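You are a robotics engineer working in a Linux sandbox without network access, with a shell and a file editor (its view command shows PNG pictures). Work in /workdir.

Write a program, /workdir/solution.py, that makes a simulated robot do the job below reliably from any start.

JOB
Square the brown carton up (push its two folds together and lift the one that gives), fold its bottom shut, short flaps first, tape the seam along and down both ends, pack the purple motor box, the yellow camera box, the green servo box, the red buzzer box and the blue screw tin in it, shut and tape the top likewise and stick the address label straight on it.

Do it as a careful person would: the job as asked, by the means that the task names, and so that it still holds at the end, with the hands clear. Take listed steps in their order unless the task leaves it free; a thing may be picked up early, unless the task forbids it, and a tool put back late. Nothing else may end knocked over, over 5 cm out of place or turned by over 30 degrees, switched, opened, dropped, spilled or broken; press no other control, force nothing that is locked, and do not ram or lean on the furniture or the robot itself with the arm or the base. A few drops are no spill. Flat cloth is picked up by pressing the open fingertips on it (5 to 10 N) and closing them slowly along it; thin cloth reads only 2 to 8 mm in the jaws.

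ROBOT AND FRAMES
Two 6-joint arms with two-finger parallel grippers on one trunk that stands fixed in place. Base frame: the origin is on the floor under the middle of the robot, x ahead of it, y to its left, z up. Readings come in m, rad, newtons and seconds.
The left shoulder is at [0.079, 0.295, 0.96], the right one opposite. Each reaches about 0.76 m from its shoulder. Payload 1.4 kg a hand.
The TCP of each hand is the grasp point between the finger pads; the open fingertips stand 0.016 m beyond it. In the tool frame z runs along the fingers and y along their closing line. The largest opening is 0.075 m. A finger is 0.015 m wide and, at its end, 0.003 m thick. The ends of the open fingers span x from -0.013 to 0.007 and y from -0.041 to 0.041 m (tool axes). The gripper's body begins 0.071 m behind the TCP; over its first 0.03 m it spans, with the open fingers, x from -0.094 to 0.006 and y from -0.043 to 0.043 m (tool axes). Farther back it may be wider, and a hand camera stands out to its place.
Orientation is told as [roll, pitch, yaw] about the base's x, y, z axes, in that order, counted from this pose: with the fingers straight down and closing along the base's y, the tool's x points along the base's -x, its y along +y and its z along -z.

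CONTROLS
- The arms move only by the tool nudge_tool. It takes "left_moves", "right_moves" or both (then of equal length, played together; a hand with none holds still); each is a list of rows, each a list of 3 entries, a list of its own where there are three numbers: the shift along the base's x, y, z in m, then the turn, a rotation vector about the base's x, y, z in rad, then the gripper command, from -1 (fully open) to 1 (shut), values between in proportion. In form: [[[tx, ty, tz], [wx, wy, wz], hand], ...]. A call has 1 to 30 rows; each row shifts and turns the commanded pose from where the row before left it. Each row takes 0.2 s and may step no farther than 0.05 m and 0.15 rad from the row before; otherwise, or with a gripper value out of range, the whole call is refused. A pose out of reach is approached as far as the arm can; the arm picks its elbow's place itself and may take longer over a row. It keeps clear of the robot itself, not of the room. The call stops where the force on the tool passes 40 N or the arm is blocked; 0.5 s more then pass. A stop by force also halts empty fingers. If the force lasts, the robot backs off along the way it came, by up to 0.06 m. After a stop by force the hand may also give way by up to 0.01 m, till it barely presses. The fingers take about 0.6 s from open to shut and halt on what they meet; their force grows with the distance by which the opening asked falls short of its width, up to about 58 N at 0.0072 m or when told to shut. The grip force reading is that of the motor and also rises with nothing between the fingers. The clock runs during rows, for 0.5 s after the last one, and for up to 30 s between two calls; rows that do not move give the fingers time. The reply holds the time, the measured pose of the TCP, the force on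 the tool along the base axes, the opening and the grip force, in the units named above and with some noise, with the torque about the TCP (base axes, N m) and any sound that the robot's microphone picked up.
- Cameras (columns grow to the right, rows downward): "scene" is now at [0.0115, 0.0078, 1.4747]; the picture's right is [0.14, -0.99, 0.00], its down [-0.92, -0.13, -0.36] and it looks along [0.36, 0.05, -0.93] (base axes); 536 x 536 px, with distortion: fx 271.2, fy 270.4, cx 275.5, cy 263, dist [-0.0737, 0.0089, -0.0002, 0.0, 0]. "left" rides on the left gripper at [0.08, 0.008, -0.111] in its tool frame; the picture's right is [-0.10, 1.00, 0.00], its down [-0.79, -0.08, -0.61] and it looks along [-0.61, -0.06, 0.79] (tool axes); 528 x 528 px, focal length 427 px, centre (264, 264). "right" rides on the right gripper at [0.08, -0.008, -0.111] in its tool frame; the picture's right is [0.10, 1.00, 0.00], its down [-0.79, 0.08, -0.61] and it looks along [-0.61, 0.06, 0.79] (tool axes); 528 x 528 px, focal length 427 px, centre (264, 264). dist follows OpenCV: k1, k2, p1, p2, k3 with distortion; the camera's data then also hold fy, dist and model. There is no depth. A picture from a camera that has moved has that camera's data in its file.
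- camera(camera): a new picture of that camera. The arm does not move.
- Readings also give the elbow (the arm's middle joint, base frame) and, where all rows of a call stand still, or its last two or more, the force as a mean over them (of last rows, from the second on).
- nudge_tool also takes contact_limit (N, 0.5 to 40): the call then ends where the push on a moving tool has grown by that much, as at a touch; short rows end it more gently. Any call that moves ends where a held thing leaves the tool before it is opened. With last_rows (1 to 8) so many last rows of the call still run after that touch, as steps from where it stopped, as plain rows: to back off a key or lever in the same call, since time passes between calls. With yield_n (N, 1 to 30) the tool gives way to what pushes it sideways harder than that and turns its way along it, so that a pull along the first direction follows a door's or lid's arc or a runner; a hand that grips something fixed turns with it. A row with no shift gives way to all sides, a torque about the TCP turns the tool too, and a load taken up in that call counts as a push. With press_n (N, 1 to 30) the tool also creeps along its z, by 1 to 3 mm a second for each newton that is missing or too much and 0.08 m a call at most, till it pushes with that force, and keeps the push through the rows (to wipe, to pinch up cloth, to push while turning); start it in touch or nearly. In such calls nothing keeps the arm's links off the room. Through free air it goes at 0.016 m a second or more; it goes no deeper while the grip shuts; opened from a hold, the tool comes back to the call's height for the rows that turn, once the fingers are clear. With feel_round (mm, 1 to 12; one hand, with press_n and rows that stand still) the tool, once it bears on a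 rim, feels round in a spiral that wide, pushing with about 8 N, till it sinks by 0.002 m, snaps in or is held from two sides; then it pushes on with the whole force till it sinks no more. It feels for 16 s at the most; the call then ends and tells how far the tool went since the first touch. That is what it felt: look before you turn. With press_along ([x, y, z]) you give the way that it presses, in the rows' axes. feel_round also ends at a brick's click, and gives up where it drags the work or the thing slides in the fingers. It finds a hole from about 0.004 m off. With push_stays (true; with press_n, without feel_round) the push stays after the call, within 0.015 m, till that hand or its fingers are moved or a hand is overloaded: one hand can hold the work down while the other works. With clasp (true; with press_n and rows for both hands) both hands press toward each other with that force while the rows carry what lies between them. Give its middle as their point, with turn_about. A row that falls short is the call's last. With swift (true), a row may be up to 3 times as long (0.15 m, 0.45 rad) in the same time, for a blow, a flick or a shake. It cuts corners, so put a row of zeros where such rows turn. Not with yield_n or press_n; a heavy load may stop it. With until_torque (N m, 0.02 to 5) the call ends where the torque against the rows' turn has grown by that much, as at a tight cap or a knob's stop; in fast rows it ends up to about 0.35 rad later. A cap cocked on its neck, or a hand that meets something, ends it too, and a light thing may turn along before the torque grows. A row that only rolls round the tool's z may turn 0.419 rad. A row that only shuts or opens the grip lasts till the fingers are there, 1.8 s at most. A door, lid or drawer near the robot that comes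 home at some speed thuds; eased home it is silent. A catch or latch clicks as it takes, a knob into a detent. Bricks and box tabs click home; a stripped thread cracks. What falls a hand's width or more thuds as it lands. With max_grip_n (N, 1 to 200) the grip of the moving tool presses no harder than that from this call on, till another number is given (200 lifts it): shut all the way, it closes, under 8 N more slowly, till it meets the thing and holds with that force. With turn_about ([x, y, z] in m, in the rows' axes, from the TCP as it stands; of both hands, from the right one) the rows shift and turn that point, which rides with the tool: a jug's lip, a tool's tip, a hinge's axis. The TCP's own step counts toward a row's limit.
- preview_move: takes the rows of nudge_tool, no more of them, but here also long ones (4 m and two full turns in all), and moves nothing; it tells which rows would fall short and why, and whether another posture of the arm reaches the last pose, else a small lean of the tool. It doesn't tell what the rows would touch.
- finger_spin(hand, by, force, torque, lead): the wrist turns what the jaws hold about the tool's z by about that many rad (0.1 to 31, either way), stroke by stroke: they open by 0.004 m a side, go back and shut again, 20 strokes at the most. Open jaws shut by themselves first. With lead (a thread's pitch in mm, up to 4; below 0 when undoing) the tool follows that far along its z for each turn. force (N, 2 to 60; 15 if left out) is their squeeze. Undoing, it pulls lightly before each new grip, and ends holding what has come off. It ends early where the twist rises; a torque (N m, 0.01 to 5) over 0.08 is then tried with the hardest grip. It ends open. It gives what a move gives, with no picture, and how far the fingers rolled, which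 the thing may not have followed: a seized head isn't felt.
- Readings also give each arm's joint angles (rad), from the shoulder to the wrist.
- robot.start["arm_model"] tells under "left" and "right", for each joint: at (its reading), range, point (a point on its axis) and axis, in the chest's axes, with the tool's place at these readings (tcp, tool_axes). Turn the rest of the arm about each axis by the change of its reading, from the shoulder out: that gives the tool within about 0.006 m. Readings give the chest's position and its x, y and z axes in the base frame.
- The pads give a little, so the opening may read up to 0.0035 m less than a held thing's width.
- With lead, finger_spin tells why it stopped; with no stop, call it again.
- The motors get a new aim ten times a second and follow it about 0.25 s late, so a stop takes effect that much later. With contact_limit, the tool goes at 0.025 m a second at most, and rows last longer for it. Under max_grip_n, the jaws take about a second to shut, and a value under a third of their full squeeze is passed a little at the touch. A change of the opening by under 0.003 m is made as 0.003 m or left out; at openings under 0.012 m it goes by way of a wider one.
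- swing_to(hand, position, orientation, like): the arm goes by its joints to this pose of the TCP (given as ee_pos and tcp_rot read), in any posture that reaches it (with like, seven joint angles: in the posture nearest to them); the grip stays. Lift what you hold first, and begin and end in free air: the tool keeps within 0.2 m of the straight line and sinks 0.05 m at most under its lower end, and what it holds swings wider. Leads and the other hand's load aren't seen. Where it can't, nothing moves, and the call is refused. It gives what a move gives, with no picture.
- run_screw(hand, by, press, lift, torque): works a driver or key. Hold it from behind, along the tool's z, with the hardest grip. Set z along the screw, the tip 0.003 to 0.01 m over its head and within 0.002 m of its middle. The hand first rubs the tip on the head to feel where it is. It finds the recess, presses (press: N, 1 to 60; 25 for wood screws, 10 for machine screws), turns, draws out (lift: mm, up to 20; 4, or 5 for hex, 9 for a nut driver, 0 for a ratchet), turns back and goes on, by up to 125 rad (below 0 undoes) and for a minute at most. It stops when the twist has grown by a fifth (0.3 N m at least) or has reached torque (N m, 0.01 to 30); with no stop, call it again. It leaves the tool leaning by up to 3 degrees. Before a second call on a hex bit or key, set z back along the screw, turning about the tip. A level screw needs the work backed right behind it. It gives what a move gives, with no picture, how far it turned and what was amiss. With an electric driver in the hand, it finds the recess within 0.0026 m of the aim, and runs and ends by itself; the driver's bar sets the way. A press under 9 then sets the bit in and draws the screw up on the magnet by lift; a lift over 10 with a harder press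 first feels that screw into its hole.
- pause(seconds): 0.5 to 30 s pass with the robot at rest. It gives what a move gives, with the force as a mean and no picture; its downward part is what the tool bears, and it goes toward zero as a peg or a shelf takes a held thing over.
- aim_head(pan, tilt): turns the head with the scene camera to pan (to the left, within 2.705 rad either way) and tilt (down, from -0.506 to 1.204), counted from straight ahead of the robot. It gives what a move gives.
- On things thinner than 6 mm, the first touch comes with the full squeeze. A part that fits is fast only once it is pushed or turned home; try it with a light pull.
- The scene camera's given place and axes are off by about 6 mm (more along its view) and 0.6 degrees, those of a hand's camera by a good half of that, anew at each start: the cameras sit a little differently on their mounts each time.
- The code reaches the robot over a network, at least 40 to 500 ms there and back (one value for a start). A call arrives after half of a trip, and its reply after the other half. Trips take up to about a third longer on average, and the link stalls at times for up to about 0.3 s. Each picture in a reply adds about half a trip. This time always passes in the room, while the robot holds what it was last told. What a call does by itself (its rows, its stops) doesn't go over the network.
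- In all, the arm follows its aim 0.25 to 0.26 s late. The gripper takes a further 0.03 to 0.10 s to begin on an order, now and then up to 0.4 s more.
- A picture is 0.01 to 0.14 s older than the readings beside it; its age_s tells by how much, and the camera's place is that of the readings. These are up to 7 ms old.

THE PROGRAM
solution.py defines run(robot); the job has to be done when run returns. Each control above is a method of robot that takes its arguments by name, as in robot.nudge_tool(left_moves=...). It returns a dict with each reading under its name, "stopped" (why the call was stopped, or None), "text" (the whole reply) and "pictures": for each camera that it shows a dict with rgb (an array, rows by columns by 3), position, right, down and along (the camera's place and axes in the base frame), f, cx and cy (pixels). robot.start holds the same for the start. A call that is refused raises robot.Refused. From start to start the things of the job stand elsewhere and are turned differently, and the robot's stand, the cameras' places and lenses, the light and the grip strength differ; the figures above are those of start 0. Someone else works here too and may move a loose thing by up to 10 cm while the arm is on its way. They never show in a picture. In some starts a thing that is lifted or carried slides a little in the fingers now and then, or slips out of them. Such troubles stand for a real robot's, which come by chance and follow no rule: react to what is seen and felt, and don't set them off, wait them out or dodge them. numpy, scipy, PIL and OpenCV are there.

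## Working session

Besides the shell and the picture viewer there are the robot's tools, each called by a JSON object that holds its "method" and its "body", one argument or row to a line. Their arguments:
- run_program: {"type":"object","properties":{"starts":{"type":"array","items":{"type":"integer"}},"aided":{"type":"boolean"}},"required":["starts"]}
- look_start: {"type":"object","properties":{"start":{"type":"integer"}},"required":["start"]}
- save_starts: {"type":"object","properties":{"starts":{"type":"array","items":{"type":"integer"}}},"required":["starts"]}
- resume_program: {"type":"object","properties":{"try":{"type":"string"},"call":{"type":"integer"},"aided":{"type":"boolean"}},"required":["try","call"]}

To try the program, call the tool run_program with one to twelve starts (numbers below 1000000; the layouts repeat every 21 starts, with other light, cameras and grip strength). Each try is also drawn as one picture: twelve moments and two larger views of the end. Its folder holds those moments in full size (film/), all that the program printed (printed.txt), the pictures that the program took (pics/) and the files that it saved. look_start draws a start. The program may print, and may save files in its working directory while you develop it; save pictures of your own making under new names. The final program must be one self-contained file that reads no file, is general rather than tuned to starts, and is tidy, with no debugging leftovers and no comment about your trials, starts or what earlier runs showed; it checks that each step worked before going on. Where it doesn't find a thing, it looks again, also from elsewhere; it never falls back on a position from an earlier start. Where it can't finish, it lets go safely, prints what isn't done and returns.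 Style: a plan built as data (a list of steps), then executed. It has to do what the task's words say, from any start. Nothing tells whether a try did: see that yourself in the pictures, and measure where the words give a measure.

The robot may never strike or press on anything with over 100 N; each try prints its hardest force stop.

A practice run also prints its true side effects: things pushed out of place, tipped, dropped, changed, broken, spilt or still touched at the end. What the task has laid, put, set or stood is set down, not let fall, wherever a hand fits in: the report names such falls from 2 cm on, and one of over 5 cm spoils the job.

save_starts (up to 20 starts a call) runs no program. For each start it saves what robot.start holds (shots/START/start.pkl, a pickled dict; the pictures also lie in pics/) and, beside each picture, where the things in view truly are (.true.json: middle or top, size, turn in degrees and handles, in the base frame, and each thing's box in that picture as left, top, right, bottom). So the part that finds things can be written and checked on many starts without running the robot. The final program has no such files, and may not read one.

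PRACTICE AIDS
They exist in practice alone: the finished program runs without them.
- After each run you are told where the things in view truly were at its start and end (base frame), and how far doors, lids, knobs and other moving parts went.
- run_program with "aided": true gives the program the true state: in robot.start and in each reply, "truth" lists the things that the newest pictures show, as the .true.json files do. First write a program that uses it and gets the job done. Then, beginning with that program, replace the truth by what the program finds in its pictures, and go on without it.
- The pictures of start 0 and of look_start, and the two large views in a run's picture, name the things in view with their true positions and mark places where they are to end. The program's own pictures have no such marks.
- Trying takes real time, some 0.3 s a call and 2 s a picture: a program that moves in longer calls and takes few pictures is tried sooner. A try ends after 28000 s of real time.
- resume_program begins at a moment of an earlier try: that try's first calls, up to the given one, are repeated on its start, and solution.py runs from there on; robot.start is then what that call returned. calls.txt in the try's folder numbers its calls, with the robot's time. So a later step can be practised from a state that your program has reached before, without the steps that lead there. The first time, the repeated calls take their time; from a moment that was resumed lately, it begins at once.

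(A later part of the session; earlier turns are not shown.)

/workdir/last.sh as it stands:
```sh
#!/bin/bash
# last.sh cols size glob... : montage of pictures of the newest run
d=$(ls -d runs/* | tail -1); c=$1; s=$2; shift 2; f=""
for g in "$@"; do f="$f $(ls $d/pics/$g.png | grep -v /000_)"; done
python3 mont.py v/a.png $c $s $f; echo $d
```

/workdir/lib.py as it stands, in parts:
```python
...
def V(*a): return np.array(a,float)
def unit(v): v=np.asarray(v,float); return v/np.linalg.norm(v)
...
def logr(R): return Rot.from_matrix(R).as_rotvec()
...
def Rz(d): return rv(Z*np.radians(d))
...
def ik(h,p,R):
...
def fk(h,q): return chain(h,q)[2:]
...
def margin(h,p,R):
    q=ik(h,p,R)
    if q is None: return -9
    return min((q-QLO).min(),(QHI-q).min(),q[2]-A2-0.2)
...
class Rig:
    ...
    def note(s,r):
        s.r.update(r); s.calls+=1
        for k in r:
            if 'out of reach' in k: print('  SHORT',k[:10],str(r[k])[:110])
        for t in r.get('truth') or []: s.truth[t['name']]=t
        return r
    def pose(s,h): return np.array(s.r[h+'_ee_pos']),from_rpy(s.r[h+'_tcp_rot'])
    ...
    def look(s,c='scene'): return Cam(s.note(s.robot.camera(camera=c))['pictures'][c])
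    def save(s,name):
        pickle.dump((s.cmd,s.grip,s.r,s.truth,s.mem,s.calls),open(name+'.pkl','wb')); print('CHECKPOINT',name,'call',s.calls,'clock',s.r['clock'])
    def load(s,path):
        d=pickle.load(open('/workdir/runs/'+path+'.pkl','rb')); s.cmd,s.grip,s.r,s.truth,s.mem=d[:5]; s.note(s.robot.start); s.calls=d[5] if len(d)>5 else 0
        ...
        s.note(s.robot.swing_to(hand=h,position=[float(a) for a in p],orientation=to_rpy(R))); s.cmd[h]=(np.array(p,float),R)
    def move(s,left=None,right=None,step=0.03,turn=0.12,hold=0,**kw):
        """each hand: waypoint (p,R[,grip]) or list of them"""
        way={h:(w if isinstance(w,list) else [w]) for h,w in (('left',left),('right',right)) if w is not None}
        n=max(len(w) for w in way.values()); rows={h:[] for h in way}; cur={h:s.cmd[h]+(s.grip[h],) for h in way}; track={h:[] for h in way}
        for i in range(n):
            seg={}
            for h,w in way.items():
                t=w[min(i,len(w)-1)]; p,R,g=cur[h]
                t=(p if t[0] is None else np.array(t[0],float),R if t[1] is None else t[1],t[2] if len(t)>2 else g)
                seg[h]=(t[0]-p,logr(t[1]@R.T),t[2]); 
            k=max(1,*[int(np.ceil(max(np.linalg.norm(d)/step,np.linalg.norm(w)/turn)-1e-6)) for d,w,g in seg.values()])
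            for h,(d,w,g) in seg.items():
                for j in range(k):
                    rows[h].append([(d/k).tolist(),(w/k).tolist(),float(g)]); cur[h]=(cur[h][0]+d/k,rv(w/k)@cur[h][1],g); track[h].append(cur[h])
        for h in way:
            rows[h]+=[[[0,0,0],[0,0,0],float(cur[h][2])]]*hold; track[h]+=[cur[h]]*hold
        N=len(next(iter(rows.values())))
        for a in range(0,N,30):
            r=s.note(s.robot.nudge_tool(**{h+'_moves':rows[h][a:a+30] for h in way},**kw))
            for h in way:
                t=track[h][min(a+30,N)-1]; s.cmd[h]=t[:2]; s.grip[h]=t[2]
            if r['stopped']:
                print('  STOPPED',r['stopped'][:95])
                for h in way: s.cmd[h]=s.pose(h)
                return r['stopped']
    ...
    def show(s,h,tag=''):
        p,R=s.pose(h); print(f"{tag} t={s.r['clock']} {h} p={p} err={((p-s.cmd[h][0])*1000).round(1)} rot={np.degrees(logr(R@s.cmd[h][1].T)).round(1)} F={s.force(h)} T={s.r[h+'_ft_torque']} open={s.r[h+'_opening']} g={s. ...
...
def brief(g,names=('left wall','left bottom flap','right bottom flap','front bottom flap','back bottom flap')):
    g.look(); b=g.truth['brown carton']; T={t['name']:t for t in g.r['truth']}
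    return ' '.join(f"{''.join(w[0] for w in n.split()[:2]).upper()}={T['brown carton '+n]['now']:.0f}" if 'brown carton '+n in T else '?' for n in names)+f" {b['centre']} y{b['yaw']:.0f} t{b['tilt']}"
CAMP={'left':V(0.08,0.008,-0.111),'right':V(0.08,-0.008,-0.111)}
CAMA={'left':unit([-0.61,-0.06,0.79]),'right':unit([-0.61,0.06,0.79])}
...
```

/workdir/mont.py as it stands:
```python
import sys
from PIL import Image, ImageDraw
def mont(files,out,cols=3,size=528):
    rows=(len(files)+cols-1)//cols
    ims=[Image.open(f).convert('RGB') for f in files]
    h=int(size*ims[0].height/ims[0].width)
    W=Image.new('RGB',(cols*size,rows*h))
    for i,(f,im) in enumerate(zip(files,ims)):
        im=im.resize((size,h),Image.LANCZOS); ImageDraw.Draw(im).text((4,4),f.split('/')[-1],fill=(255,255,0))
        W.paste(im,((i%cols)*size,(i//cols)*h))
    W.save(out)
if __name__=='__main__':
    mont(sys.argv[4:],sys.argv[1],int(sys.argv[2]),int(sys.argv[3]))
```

View /workdir/v/a.png

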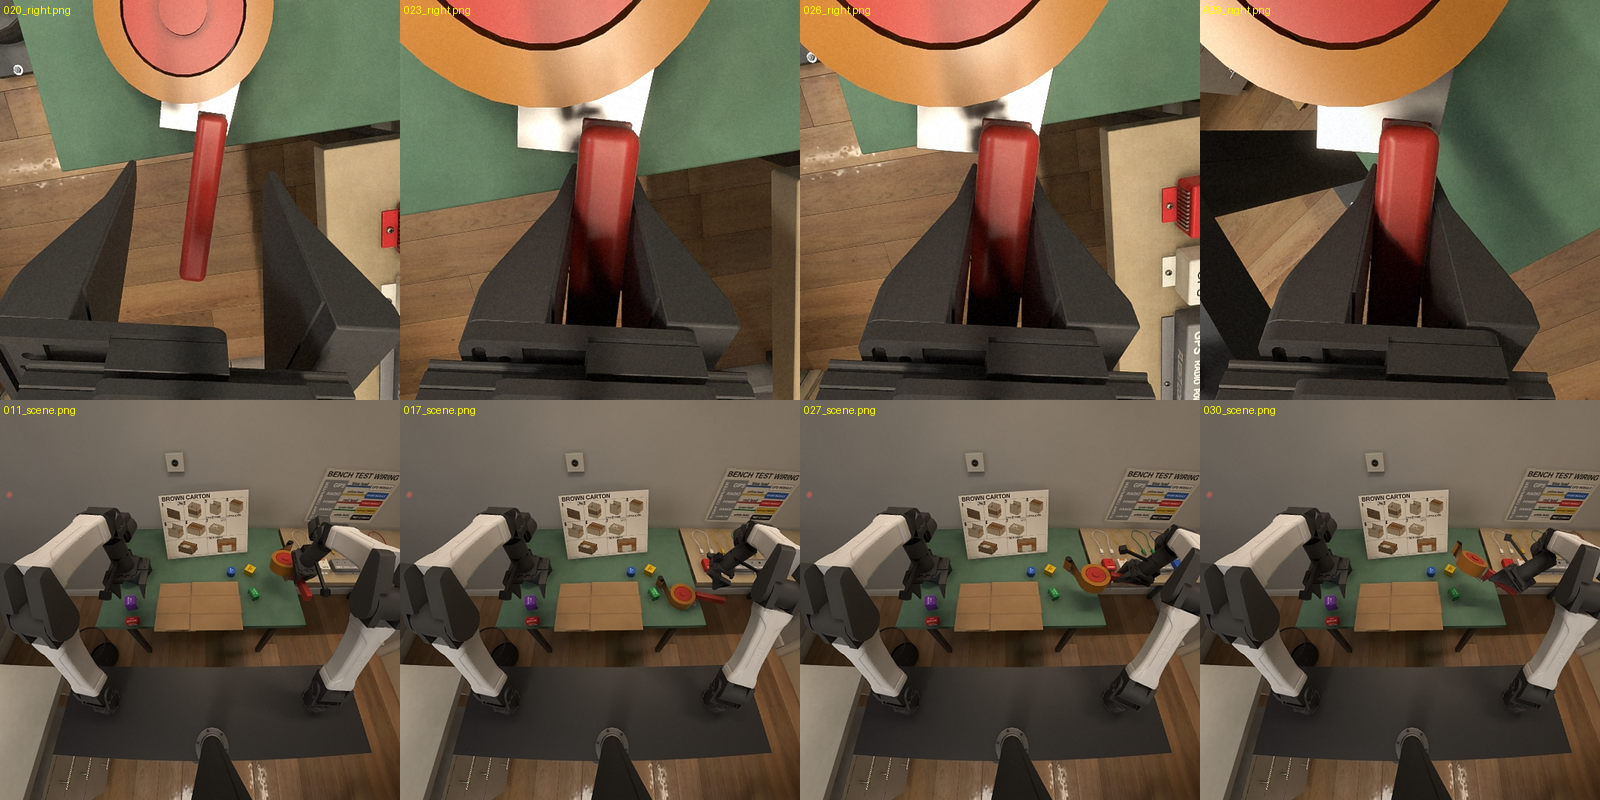

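```bash
cd /workdir
cat >> lib.py <<'EOF'
def jway(g,h,p,R,dq=0.11,ds=0.035):
    q0=ik(h,*g.cmd[h]); q1=ik(h,p,R); n=2
    while True:
        W=[fk(h,q0+(q1-q0)*k/n) for k in range(n+1)]
        if all(np.linalg.norm(a[0]-b[0])<=ds and np.linalg.norm(logr(b[1]@a[1].T))<=dq for a,b in zip(W,W[1:])): return W[1:]
        n+=1
def gunR(t,e):
    e=np.radians(e); u=-np.cos(e)*t-np.sin(e)*Z; v=-np.sin(e)*t+np.cos(e)*Z; return np.c_[u,v,np.cross(u,v)]
def graspR(al,flip):
    a=np.radians(al); z=V(np.sin(a),0,-np.cos(a)); y=Y*flip; return np.c_[np.cross(y,z),y,z]
def aimpose(h,target,d,dist,x=-Z,up=0.15):
    a=unit(CAMA[h]+V(0.79,0,0.61)*up); R=Rot.align_vectors([unit(d),x],[a,X],weights=[np.inf,1])[0].as_matrix()
    return target-unit(d)*dist-R@CAMP[h],R
EOF
python3 - <<'EOF'
s=open('/workdir/lib.py').read()
s=s.replace("step=0.03,turn=0.12,hold=0","step=0.036,turn=0.12,hold=0")
s=s.replace("""            if r['stopped']:
                print('  STOPPED',r['stopped'][:95])""","""            for h in way:
                if any(k.startswith(h) and 'out of reach' in k for k in r): s.cmd[h]=s.pose(h)
            if r['stopped']:
                if 'contact_limit' not in kw: print('  STOPPED',r['stopped'][:95])""")
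s=s.replace("""            if 'out of reach' in k: print""","""            if 'sound' in k or 'heard' in k: print('  SOUND',k,r[k])
            if 'out of reach' in k: print""")
open('/workdir/lib.py','w').write(s)
EOF
cat > solution.py <<'EOF'
import sys; sys.path.insert(0,'/workdir')
from lib import *
def run(robot):
    g=Rig(robot); g.load('028_start4/a'); g.cmd['right']=g.pose('right')
    G=g.mem['G']; ROL=g.mem['ROL']
    t=Rz(135)@X
    def gp(P,e): Rg=gunR(t,e); return (P-Rg@ROL,Rg@G)
    P=V(0.53,-0.06,0.80)
    g.move(right=jway(g,'right',*gp(P+Z*0.06,60)))
    p,R=aimpose('left',V(0.49,-0.02,0.77),V(-0.15,-0.8,-0.55),0.33,x=V(-0.3,0,-1)); print(p,margin('left',p,R))
    p,R=aimpose('left',V(0.49,-0.02,0.77),V(0.1,-0.8,-0.55),0.30,x=V(-0.3,0,-1)); print(p,margin('left',p,R))
    g.move(left=jway(g,'left',p,R),right=gp(P,60),hold=3); g.show('right'); g.look('left'); g.look(); print(g.truth['red tape gun'])
    g.move(right=gp(P-Z*0.06,60),contact_limit=3); g.show('right'); g.look('left'); print(g.truth['red tape gun'])
    g.save('a')
    for k in range(4):
        g.move(right=(g.cmd['right'][0]+t*0.02-Z*(0.003 if k==0 else 0),None),step=0.005,hold=2); g.show('right'); g.look('left')
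    print(brief(g)); print([t['name'] for t in g.r['truth']])
    g.save('b')
EOF
```

```text
(no output)
```

{"method": "resume_program", "body": {
  "try": "028_start4",
  "call": 25,
  "aided": true
}}

```text
start 4: the program ran to its end; ended at 60 s after 16 calls; force stops 0; side effects: pc gun is still touched; picture: runs/029_start4/film.png
truly, at the start (base frame, m): brown carton middle [0.453, 0.122, 0.742], turned -90.0 degrees; purple motor box middle [0.457, 0.342, 0.764], turned 11.0 degrees; brown carton inside top [0.414, 0.122, 0.818], turned -90.0 degrees; yellow camera box middle [0.638, -0.199, 0.758], turned -35.0 degrees; green servo box middle [0.503, -0.2, 0.757], turned -158.0 degrees; red buzzer box middle [0.374, 0.324, 0.753], turned 97.0 degrees; blue screw tin middle [0.631, -0.108, 0.756], turned -2.0 degrees; address label middle [0.608, 0.371, 0.815], turned -114.0 degrees; brown carton left bottom flap middle [0.373, 0.157, 0.748], turned to 0.0 degrees (shut 90.0, open 0.0); brown carton front bottom flap middle [0.37, 0.122, 0.742], turned to 0.0 degrees (shut 90.0, open 0.0); brown carton left wall middle [0.453, 0.157, 0.748], turned to 2.0 degrees (shut 90.0, open 0.0); brown carton left top flap middle [0.533, 0.158, 0.748], turned to 0.0 degrees (shut 90.0, open 0.0); red tape gun middle [0.534, -0.318, 0.769], turned 3.0 degrees; brown carton front top flap middle [0.537, 0.122, 0.742], turned to 0.0 degrees (shut 90.0, open 0.0); brown carton back bottom flap middle [0.37, -0.028, 0.751], turned to 0.0 degrees (shut 90.0, open 0.0); brown carton back wall middle [0.454, -0.028, 0.751], turned to 178.0 degrees (shut 90.0, open 0.0)
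truly, at the end (base frame, m): purple motor box middle [0.457, 0.342, 0.764], turned 11.0 degrees; brown carton inside top [0.414, 0.119, 0.822], turned -90.0 degrees; yellow camera box middle [0.638, -0.199, 0.758], turned -35.0 degrees; red buzzer box middle [0.374, 0.324, 0.753], turned 97.0 degrees; blue screw tin middle [0.631, -0.108, 0.756], turned -2.0 degrees; address label middle [0.608, 0.371, 0.815], turned -114.0 degrees; red tape gun middle [0.462, 0.006, 0.909], turned -57.0 degrees; brown carton left wall middle [0.453, 0.157, 0.753], turned to 2.0 degrees (shut 90.0, open 0.0); brown carton left top flap middle [0.533, 0.157, 0.753], turned to 0.0 degrees (shut 90.0, open 0.0); brown carton front top flap middle [0.537, 0.122, 0.746], turned to -0.0 degrees (shut 90.0, open 0.0); brown carton left bottom flap middle [0.373, 0.156, 0.753], turned to 0.0 degrees (shut 90.0, open 0.0); brown carton front bottom flap middle [0.37, 0.122, 0.746], turned to -0.0 degrees (shut 90.0, open 0.0); brown carton back wall middle [0.454, -0.028, 0.749], turned to 178.0 degrees (shut 90.0, open 0.0); brown carton back top flap middle [0.538, -0.028, 0.749], turned to 0.4 degrees (shut 90.0, open 0.0); brown carton back bottom flap middle [0.37, -0.029, 0.749], turned to 0.0 degrees (shut 90.0, open 0.0); label feeder middle [0.632, 0.36, 0.777], turned -114.0 degrees
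truly, parts that move: brown carton left bottom flap turns from 90 (shut) to 0 (open) degrees: 0 at the start, 0 to 0 on the way, 0 at the end; brown carton front bottom flap turns from 90 (shut) to 0 (open) degrees: 0 at the start, 0 to 0 on the way, -0 at the end; brown carton left wall turns from 90 (shut) to 0 (open) degrees: 2 at the start, 2 to 2 on the way, 2 at the end; brown carton left top flap turns from 90 (shut) to 0 (open) degrees: 0 at the start, 0 to 0 on the way, 0 at the end; brown carton front top flap turns from 90 (shut) to 0 (open) degrees: 0 at the start, 0 to 0 on the way, -0 at the end; brown carton back bottom flap turns from 90 (shut) to 0 (open) degrees: 0 at the start, 0 to 0 on the way, 0 at the end; brown carton back wall turns from 90 (shut) to 0 (open) degrees: 178 at the start, 178 to 178 on the way, 178 at the end; brown carton right top flap turns from 90 (shut) to 0 (open) degrees: -0 at the start, -0 to -0 on the way, -0 at the end
[0.523  0.1287 0.891 ] -9
[0.479  0.1065 0.8748] 0.45109519979086876
 t=48.8 right p=[ 0.4805 -0.0022  0.9918] err=[-3.6  6.2 -1.6] rot=[-4.2  5.8 -2.7] F=[-1.1  0.  -1.8] T=[0.2, 0.26, 0.0] open=0.0217 g=53.8
{'name': 'red tape gun', 'centre': [0.508, -0.044, 0.936], 'size': [0.307, 0.125, 0.058], 'yaw': -60.0, 'tilt': 81, 'foot_top_z': [0.77, 1.103], 'handles': [[0.472, 0.009, 1.007]]}
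 t=51.4 right p=[ 0.4841 -0.001   0.9619] err=[0. 0. 0.] rot=[0. 0. 0.] F=[ 1.   0.  -4.1] T=[0.06, -0.17, 0.03] open=0.0217 g=53.9
{'name': 'red tape gun', 'centre': [0.514, -0.044, 0.908], 'size': [0.307, 0.125, 0.058], 'yaw': -57.0, 'tilt': 83, 'foot_top_z': [0.743, 1.073], 'handles': [[0.475, 0.009, 0.977]]}
CHECKPOINT a call 32 clock 51.4
 t=53.5 right p=[0.4717 0.0092 0.96  ] err=[ 1.7 -3.9  1.1] rot=[-0.8 -0.  -0.6] F=[ 4.7  2.4 -0.4] T=[-0.04, -0.11, 0.1] open=0.0217 g=54.2
 t=55.5 right p=[0.4573 0.0234 0.9601] err=[ 1.5 -3.9  1.2] rot=[-1.1 -0.1 -0.5] F=[ 3.6  0.8 -1.5] T=[-0.15, -0.16, 0.05] open=0.0217 g=53.8
 t=57.4 right p=[0.4424 0.0384 0.9607] err=[ 0.7 -3.   1.8] rot=[-1.1 -0.4  0. ] F=[-1.3 -2.8 -0.7] T=[-0.15, -0.19, 0.08] open=0.0217 g=54.2
 t=59.3 right p=[0.4278 0.0527 0.9616] err=[ 0.3 -2.9  2.7] rot=[-0.6 -0.1  0.2] F=[-2.3 -5.  -0.9] T=[-0.06, -0.17, 0.08] open=0.0217 g=53.4
LW=2 LB=0 ? FB=-0 BB=0 [0.453, 0.122, 0.742] y-90 t0
['purple motor box', 'brown carton inside', 'yellow camera box', 'green servo box', 'red buzzer box', 'blue screw tin', 'address label', 'red tape gun', 'brown carton left wall', 'brown carton left top flap', 'brown carton front top flap', 'brown carton left bottom flap', 'brown carton front bottom flap', 'brown carton back wall', 'brown carton back top flap', 'brown carton back bottom flap']
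CHECKPOINT b call 41 clock 59.3
```

```bash
cd /workdir && ./last.sh 4 400 '0[3-9]*left' '0[3-9][1-9]*scene'
```

```text
runs/029_start4
```

View /workdir/v/a.png

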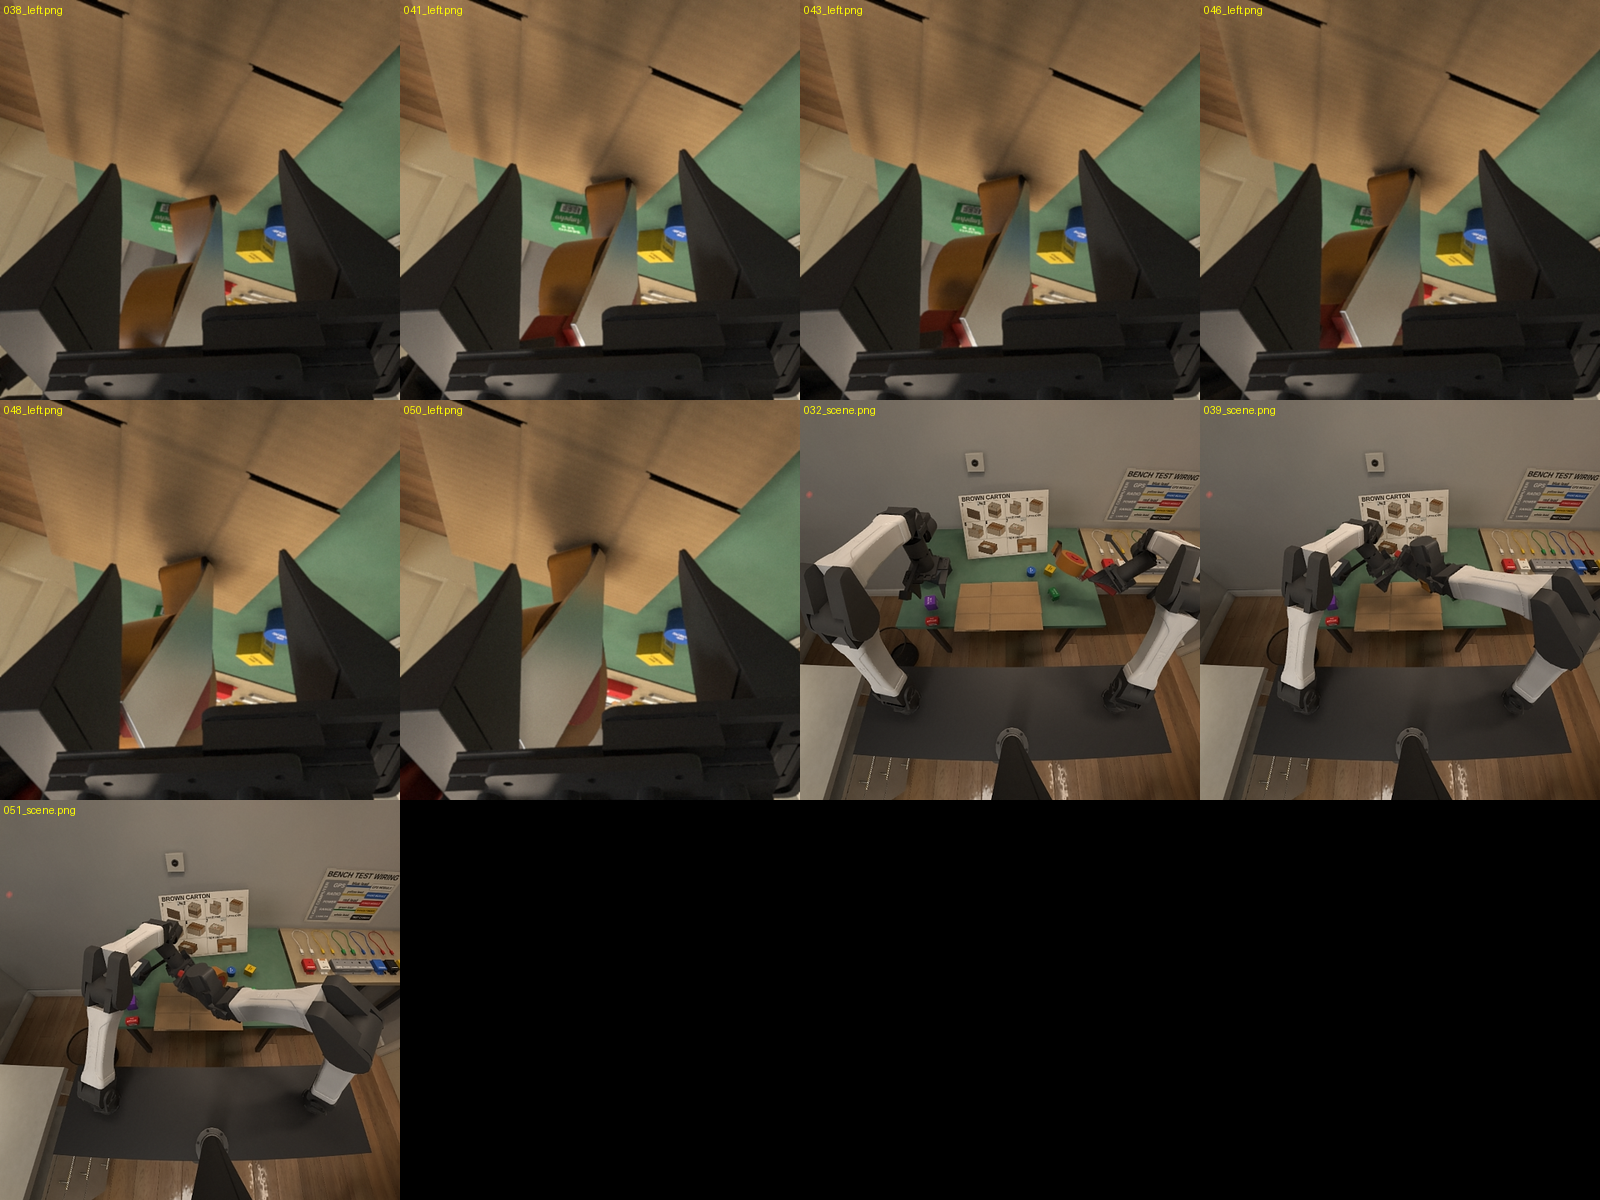

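```bash
cd /workdir && ls && cat lib.py && cat solution.py
```

```text
__pycache__
cal0.py
kin0.py
last.sh
lib.py
mont.py
pics
runs
shots
solution.py
start0
t1.py
t2.py
t3.py
t4.py
v
import numpy as np, cv2, pickle, json
from scipy.spatial.transform import Rotation as Rot
np.set_printoptions(precision=4,suppress=True,linewidth=170)
TABLE=0.74
X,Y,Z=np.eye(3)
DOWN=np.diag([-1.,1,-1])
SIDE={'left':1,'right':-1}
def V(*a): return np.array(a,float)
def unit(v): v=np.asarray(v,float); return v/np.linalg.norm(v)
def rv(v): return Rot.from_rotvec(v).as_matrix()
def logr(R): return Rot.from_matrix(R).as_rotvec()
def Rx(d): return rv(X*np.radians(d))
def Ry(d): return rv(Y*np.radians(d))
def Rz(d): return rv(Z*np.radians(d))
def from_rpy(a): return Rot.from_euler('xyz',a).as_matrix()@DOWN
def to_rpy(R): return Rot.from_matrix(R@DOWN).as_euler('xyz').tolist()
def tool(z,x):
    z=unit(z); x=unit(np.asarray(x,float)-z*np.dot(x,z)); return np.c_[x,np.cross(z,x),z]
QLO=V(-2.583,-1.536,0.035,-1.536,0.035,-2.059); QHI=V(3.019,2.059,3.054,1.536,3.107,2.059)
L1,L2,A2=0.264,np.hypot(0.245,0.06),np.arctan2(0.06,0.245)
T0=np.array([[0,0,1.],[0,1,0],[-1,0,0]])
def ik(h,p,R):
    s=SIDE[h]
    w=p-0.1663*R[:,2]-0.044*R[:,0]-V(0.06,0.3*s,0.96)
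    az=np.arctan2(w[1],w[0])
    M=rv(-Z*az)@R@T0.T
    pitch=np.arctan2(-M[2,0],M[0,0]); yaw=np.arcsin(np.clip(M[1,0],-1,1)); roll=np.arctan2(-M[1,2],M[1,1])
    r=np.hypot(w[0],w[1])-0.02-0.074*np.cos(pitch); z=w[2]+0.074*np.sin(pitch)
    d=np.hypot(r,z); c=(d*d-L1*L1-L2*L2)/(2*L1*L2)
    if abs(c)>1: return None
    bend=np.arccos(c)
    q2=np.arctan2(r,z)-np.arctan2(L2*np.sin(bend),L1+L2*np.cos(bend))
    q3=bend+A2
    return V(-s*az,q2,q3,pitch-q2-q3+np.pi/2,np.pi/2+s*yaw,-s*roll)
def chain(h,q):
    s=SIDE[h]
    R=rv(-s*q[0]*Z); p0=V(0.06,0.3*s,0.96); p1=p0+R@V(0.02,0,0)
    R=R@rv(Y*q[1]); ay=R[:,1]; p2=p1+R@V(0,0,0.264)
    R=R@rv(Y*(q[2]-np.pi/2)); p3=p2+R@V(0.245,0,0.06)
    R=R@rv(Y*q[3]); p4=p3+R@V(0.074,0,0); a5=s*R[:,2]
    R=R@rv(s*Z*(q[4]-np.pi/2)); a6=-s*R[:,0]
    R=R@rv(-s*X*q[5]); p=p4+R@V(0.1663,0,-0.044)
    return np.array([p0,p1,p2,p3,p4,p4]),np.array([-s*Z,ay,ay,ay,a5,a6]),p,R@T0
def fk(h,q): return chain(h,q)[2:]
def jac(h,q):
    P,A,p,R=chain(h,q); return np.vstack([np.cross(A,p-P).T,A.T])
def margin(h,p,R):
    q=ik(h,p,R)
    if q is None: return -9
    return min((q-QLO).min(),(QHI-q).min(),q[2]-A2-0.2)
def grip_for(w): return float(np.clip(1-2*w/0.075,-1,1))

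class Cam:
    def __init__(s,d):
        s.rgb=d.get('rgb'); s.p=np.array(d['position'],float)
        s.R=Rot.from_matrix(np.array([d['right'],d['down'],d['along']],float).T).as_matrix()
        s.K=np.array([[d['f'],0,d['cx']],[0,d.get('fy',d['f']),d['cy']],[0,0,1.]]); s.dist=np.array(d.get('dist',np.zeros(5)),float)
    def project(s,P):
        c=(np.asarray(P,float)-s.p)@s.R; x=c[...,:2]/c[...,2:]; r2=(x*x).sum(-1,keepdims=True)
        x=x*(1+s.dist[0]*r2+s.dist[1]*r2*r2)
        return x*[s.K[0,0],s.K[1,1]]+s.K[:2,2]
    def ray(s,uv):
        d=(np.asarray(uv,float)-s.K[:2,2])/[s.K[0,0],s.K[1,1]]; x=d.copy()
        for _ in range(8):
            r2=(x*x).sum(-1,keepdims=True); x=d/(1+s.dist[0]*r2+s.dist[1]*r2*r2)
        return np.concatenate([x,np.ones_like(x[...,:1])],-1)@s.R.T
    def hit(s,uv,z):
        r=s.ray(uv); return s.p+r*((z-s.p[2])/r[...,2:])
def load_cam(path):
    d=json.load(open(path[:-4]+'.json')); d['rgb']=cv2.imread(path)[...,::-1].copy(); return Cam(d)

class Rig:
    def __init__(s,robot):
        s.robot=robot; s.r=dict(robot.start); s.truth={}; s.calls=-1; s.mem={}; s.note(robot.start)
        s.cmd={h:s.pose(h) for h in SIDE}; s.grip={h:grip_for(s.r[h+'_opening']) for h in SIDE}
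    def note(s,r):
        s.r.update(r); s.calls+=1
        for k in r:
            if 'sound' in k or 'heard' in k: print('  SOUND',k,r[k])
            if 'out of reach' in k: print('  SHORT',k[:10],str(r[k])[:110])
        for t in r.get('truth') or []: s.truth[t['name']]=t
        return r
    def pose(s,h): return np.array(s.r[h+'_ee_pos']),from_rpy(s.r[h+'_tcp_rot'])
    def q(s,h): return np.delete(np.array(s.r[h+'_joint angles']),2)
    def force(s,h): return np.array(s.r[h+'_ft_force'])
    def look(s,c='scene'): return Cam(s.note(s.robot.camera(camera=c))['pictures'][c])
    def save(s,name):
        pickle.dump((s.cmd,s.grip,s.r,s.truth,s.mem,s.calls),open(name+'.pkl','wb')); print('CHECKPOINT',name,'call',s.calls,'clock',s.r['clock'])
    def load(s,path):
        d=pickle.load(open('/workdir/runs/'+path+'.pkl','rb')); s.cmd,s.grip,s.r,s.truth,s.mem=d[:5]; s.note(s.robot.start); s.calls=d[5] if len(d)>5 else 0
    def swing(s,h,p,R):
        s.note(s.robot.swing_to(hand=h,position=[float(a) for a in p],orientation=to_rpy(R))); s.cmd[h]=(np.array(p,float),R)
    def move(s,left=None,right=None,step=0.036,turn=0.12,hold=0,**kw):
        """each hand: waypoint (p,R[,grip]) or list of them"""
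        way={h:(w if isinstance(w,list) else [w]) for h,w in (('left',left),('right',right)) if w is not None}
        n=max(len(w) for w in way.values()); rows={h:[] for h in way}; cur={h:s.cmd[h]+(s.grip[h],) for h in way}; track={h:[] for h in way}
        for i in range(n):
            seg={}
            for h,w in way.items():
                t=w[min(i,len(w)-1)]; p,R,g=cur[h]
                t=(p if t[0] is None else np.array(t[0],float),R if t[1] is None else t[1],t[2] if len(t)>2 else g)
                seg[h]=(t[0]-p,logr(t[1]@R.T),t[2]); 
            k=max(1,*[int(np.ceil(max(np.linalg.norm(d)/step,np.linalg.norm(w)/turn)-1e-6)) for d,w,g in seg.values()])
            for h,(d,w,g) in seg.items():
                for j in range(k):
                    rows[h].append([(d/k).tolist(),(w/k).tolist(),float(g)]); cur[h]=(cur[h][0]+d/k,rv(w/k)@cur[h][1],g); track[h].append(cur[h])
        for h in way:
            rows[h]+=[[[0,0,0],[0,0,0],float(cur[h][2])]]*hold; track[h]+=[cur[h]]*hold
        N=len(next(iter(rows.values())))
        for a in range(0,N,30):
            r=s.note(s.robot.nudge_tool(**{h+'_moves':rows[h][a:a+30] for h in way},**kw))
            for h in way:
                t=track[h][min(a+30,N)-1]; s.cmd[h]=t[:2]; s.grip[h]=t[2]
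            for h in way:
                if any(k.startswith(h) and 'out of reach' in k for k in r): s.cmd[h]=s.pose(h)
            if r['stopped']:
                if 'contact_limit' not in kw: print('  STOPPED',r['stopped'][:95])
                for h in way: s.cmd[h]=s.pose(h)
                return r['stopped']
    def hand(s,h,w,hold=3,**kw): return s.move(**{h:(None,None,grip_for(w))},hold=hold,**kw)
    def show(s,h,tag=''):
        p,R=s.pose(h); print(f"{tag} t={s.r['clock']} {h} p={p} err={((p-s.cmd[h][0])*1000).round(1)} rot={np.degrees(logr(R@s.cmd[h][1].T)).round(1)} F={s.force(h)} T={s.r[h+'_ft_torque']} open={s.r[h+'_opening']} g={s.r[h+'_grasp_force']}")
    def angles(s):
        b=s.truth.get('brown carton',{})
        return ' '.join(f"{''.join(w[0] for w in n[13:].split()[:2]).upper()}={t['now']:.0f}" for n,t in sorted(s.truth.items()) if 'now' in t)+f" | {b.get('centre')} yaw {b.get('yaw')} tilt {b.get('tilt')}"
def tip(p,R): return (np.array(p)-0.016*R[:,2]+0.003*R[:,0],R)
def at(p,R,off): return (np.array(p)-R@np.array(off),R)
def brief(g,names=('left wall','left bottom flap','right bottom flap','front bottom flap','back bottom flap')):
    g.look(); b=g.truth['brown carton']; T={t['name']:t for t in g.r['truth']}
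    return ' '.join(f"{''.join(w[0] for w in n.split()[:2]).upper()}={T['brown carton '+n]['now']:.0f}" if 'brown carton '+n in T else '?' for n in names)+f" {b['centre']} y{b['yaw']:.0f} t{b['tilt']}"
CAMP={'left':V(0.08,0.008,-0.111),'right':V(0.08,-0.008,-0.111)}
CAMA={'left':unit([-0.61,-0.06,0.79]),'right':unit([-0.61,0.06,0.79])}
def viewpose(h,target,d,dist,up=0.25):
    """tool pose whose camera looks along d at target; target appears above the fingers"""
    d=unit(d); a=unit(CAMA[h]+V(-0.79,0,-0.61)*up); best=None
    R0=Rot.align_vectors([d],[a])[0].as_matrix()
    for k in range(0,360,10):
        R=rv(d*np.radians(k))@R0; p=target-d*dist-R@CAMP[h]; m=min(margin(h,p,R),0.3)+0.5*(p[2]-(target-d*dist)[2])
        if best is None or m>best[0]: best=(m,p,R)
    return best[1:]
def jway(g,h,p,R,dq=0.11,ds=0.035):
    q0=ik(h,*g.cmd[h]); q1=ik(h,p,R); n=2
    while True:
        W=[fk(h,q0+(q1-q0)*k/n) for k in range(n+1)]
        if all(np.linalg.norm(a[0]-b[0])<=ds and np.linalg.norm(logr(b[1]@a[1].T))<=dq for a,b in zip(W,W[1:])): return W[1:]
        n+=1
def gunR(t,e):
    e=np.radians(e); u=-np.cos(e)*t-np.sin(e)*Z; v=-np.sin(e)*t+np.cos(e)*Z; return np.c_[u,v,np.cross(u,v)]
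def graspR(al,flip):
    a=np.radians(al); z=V(np.sin(a),0,-np.cos(a)); y=Y*flip; return np.c_[np.cross(y,z),y,z]
def aimpose(h,target,d,dist,x=-Z,up=0.15):
    a=unit(CAMA[h]+V(0.79,0,0.61)*up); R=Rot.align_vectors([unit(d),x],[a,X],weights=[np.inf,1])[0].as_matrix()
    return target-unit(d)*dist-R@CAMP[h],R
import sys; sys.path.insert(0,'/workdir')
from lib import *
def run(robot):
    g=Rig(robot); g.load('028_start4/a'); g.cmd['right']=g.pose('right')
    G=g.mem['G']; ROL=g.mem['ROL']
    t=Rz(135)@X
    def gp(P,e): Rg=gunR(t,e); return (P-Rg@ROL,Rg@G)
    P=V(0.53,-0.06,0.80)
    g.move(right=jway(g,'right',*gp(P+Z*0.06,60)))
    p,R=aimpose('left',V(0.49,-0.02,0.77),V(-0.15,-0.8,-0.55),0.33,x=V(-0.3,0,-1)); print(p,margin('left',p,R))
    p,R=aimpose('left',V(0.49,-0.02,0.77),V(0.1,-0.8,-0.55),0.30,x=V(-0.3,0,-1)); print(p,margin('left',p,R))
    g.move(left=jway(g,'left',p,R),right=gp(P,60),hold=3); g.show('right'); g.look('left'); g.look(); print(g.truth['red tape gun'])
    g.move(right=gp(P-Z*0.06,60),contact_limit=3); g.show('right'); g.look('left'); print(g.truth['red tape gun'])
    g.save('a')
    for k in range(4):
        g.move(right=(g.cmd['right'][0]+t*0.02-Z*(0.003 if k==0 else 0),None),step=0.005,hold=2); g.show('right'); g.look('left')
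    print(brief(g)); print([t['name'] for t in g.r['truth']])
    g.save('b')
```

```bash
cd /workdir && ls runs | tail -5 && ls runs/029_start4 runs/029_start4/pics && python3 -c "
import json
d=json.load(open('shots/0/pics/000_scene.true.json'))
for t in d['things']: print(t)
"
```

```text
025_start4
026_start4
027_start4
028_start4
029_start4
runs/029_start4:
a.pkl
b.pkl
calls.txt
film
film.png
pics
printed.txt
solution.py

runs/029_start4/pics:
032_scene.json
032_scene.png
038_left.json
038_left.png
039_scene.json
039_scene.png
041_left.json
041_left.png
043_left.json
043_left.png
046_left.json
046_left.png
048_left.json
048_left.png
050_left.json
050_left.png
051_scene.json
051_scene.png
{'name': 'brown carton', 'centre': [0.474, 0.125, 0.742], 'size': [0.22, 0.091, 0.004], 'yaw': -84.0, 'tilt': 0, 'foot_top_z': [0.74, 0.743]}
{'name': 'purple motor box', 'centre': [0.327, 0.268, 0.764], 'size': [0.045, 0.045, 0.048], 'yaw': 173.0, 'tilt': 0, 'foot_top_z': [0.74, 0.788], 'box': [185, 230, 209, 254]}
{'name': 'brown carton inside', 'top': [0.435, 0.121, 0.818], 'size': [0.208, 0.138], 'yaw': -84.0}
{'name': 'yellow camera box', 'centre': [0.305, -0.027, 0.758], 'size': [0.042, 0.042, 0.036], 'yaw': -64.0, 'tilt': 0, 'foot_top_z': [0.74, 0.776], 'box': [287, 251, 307, 272]}
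{'name': 'green servo box', 'centre': [0.518, -0.181, 0.757], 'size': [0.05, 0.03, 0.034], 'yaw': -82.0, 'tilt': 0, 'foot_top_z': [0.74, 0.774], 'box': [343, 198, 363, 212]}
{'name': 'red buzzer box', 'centre': [0.36, 0.368, 0.753], 'size': [0.052, 0.028, 0.026], 'yaw': 116.0, 'tilt': 0, 'foot_top_z': [0.74, 0.766], 'box': [159, 222, 179, 238]}
{'name': 'blue screw tin', 'centre': [0.39, -0.179, 0.756], 'size': [0.044, 0.044, 0.032], 'yaw': 145.0, 'tilt': 0, 'foot_top_z': [0.74, 0.772], 'box': [342, 233, 360, 250]}
{'name': 'address label', 'centre': [0.439, 0.341, 0.815], 'size': [0.076, 0.114, 0.0], 'yaw': -95.0, 'tilt': 0, 'foot_top_z': [0.814, 0.816], 'box': [158, 181, 196, 216]}
{'name': 'brown carton left bottom flap', 'centre': [0.391, 0.151, 0.748], 'handles': [[0.364, 0.125, 0.749]], 'moves': 'turns', 'axis': [0.1, -0.99, 0.03], 'pivot': [0.429, 0.155, 0.748], 'now': 0.0, 'shut_open': [90.0, 0.0], 'box': [216, 218, 265, 241]}
{'name': 'brown carton front bottom flap', 'centre': [0.391, 0.116, 0.742], 'handles': [[0.357, 0.149, 0.742]], 'moves': 'turns', 'axis': [-0.1, 0.99, 0.0], 'pivot': [0.429, 0.12, 0.742], 'now': 0.0, 'shut_open': [90.0, 0.0], 'box': [216, 221, 288, 244]}
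{'name': 'label feeder', 'centre': [0.465, 0.338, 0.777], 'size': [0.12, 0.118, 0.075], 'yaw': -95.0, 'tilt': 0, 'foot_top_z': [0.74, 0.815], 'box': [159, 177, 208, 221]}
{'name': 'brown carton left wall', 'centre': [0.47, 0.159, 0.748], 'moves': 'turns', 'axis': [-0.99, -0.1, 0.0], 'pivot': [0.478, 0.085, 0.749], 'now': 2.0, 'shut_open': [90.0, 0.0], 'box': [218, 196, 267, 219]}
{'name': 'brown carton left top flap', 'centre': [0.55, 0.168, 0.748], 'handles': [[0.58, 0.17, 0.748]], 'moves': 'turns', 'axis': [-0.1, 0.99, -0.03], 'pivot': [0.512, 0.164, 0.748], 'now': 0.0, 'shut_open': [90.0, 0.0], 'box': [221, 177, 267, 196]}
{'name': 'red tape gun', 'centre': [0.499, -0.316, 0.769], 'size': [0.307, 0.125, 0.058], 'yaw': -1.0, 'tilt': 0, 'foot_top_z': [0.74, 0.798], 'handles': [[0.405, -0.331, 0.769]], 'box': [373, 169, 419, 261]}
{'name': 'brown carton front top flap', 'centre': [0.557, 0.133, 0.742], 'handles': [[0.587, 0.136, 0.742]], 'moves': 'turns', 'axis': [0.1, -0.99, 0.0], 'pivot': [0.519, 0.129, 0.742], 'now': 0.0, 'shut_open': [90.0, 0.0], 'box': [266, 178, 269, 196]}
{'name': 'brown carton back bottom flap', 'centre': [0.406, -0.033, 0.751], 'handles': [[0.38, -0.071, 0.751]], 'moves': 'turns', 'axis': [0.1, -0.99, 0.0], 'pivot': [0.444, -0.029, 0.751], 'now': 0.0, 'shut_open': [90.0, 0.0], 'box': [266, 220, 338, 244]}
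```

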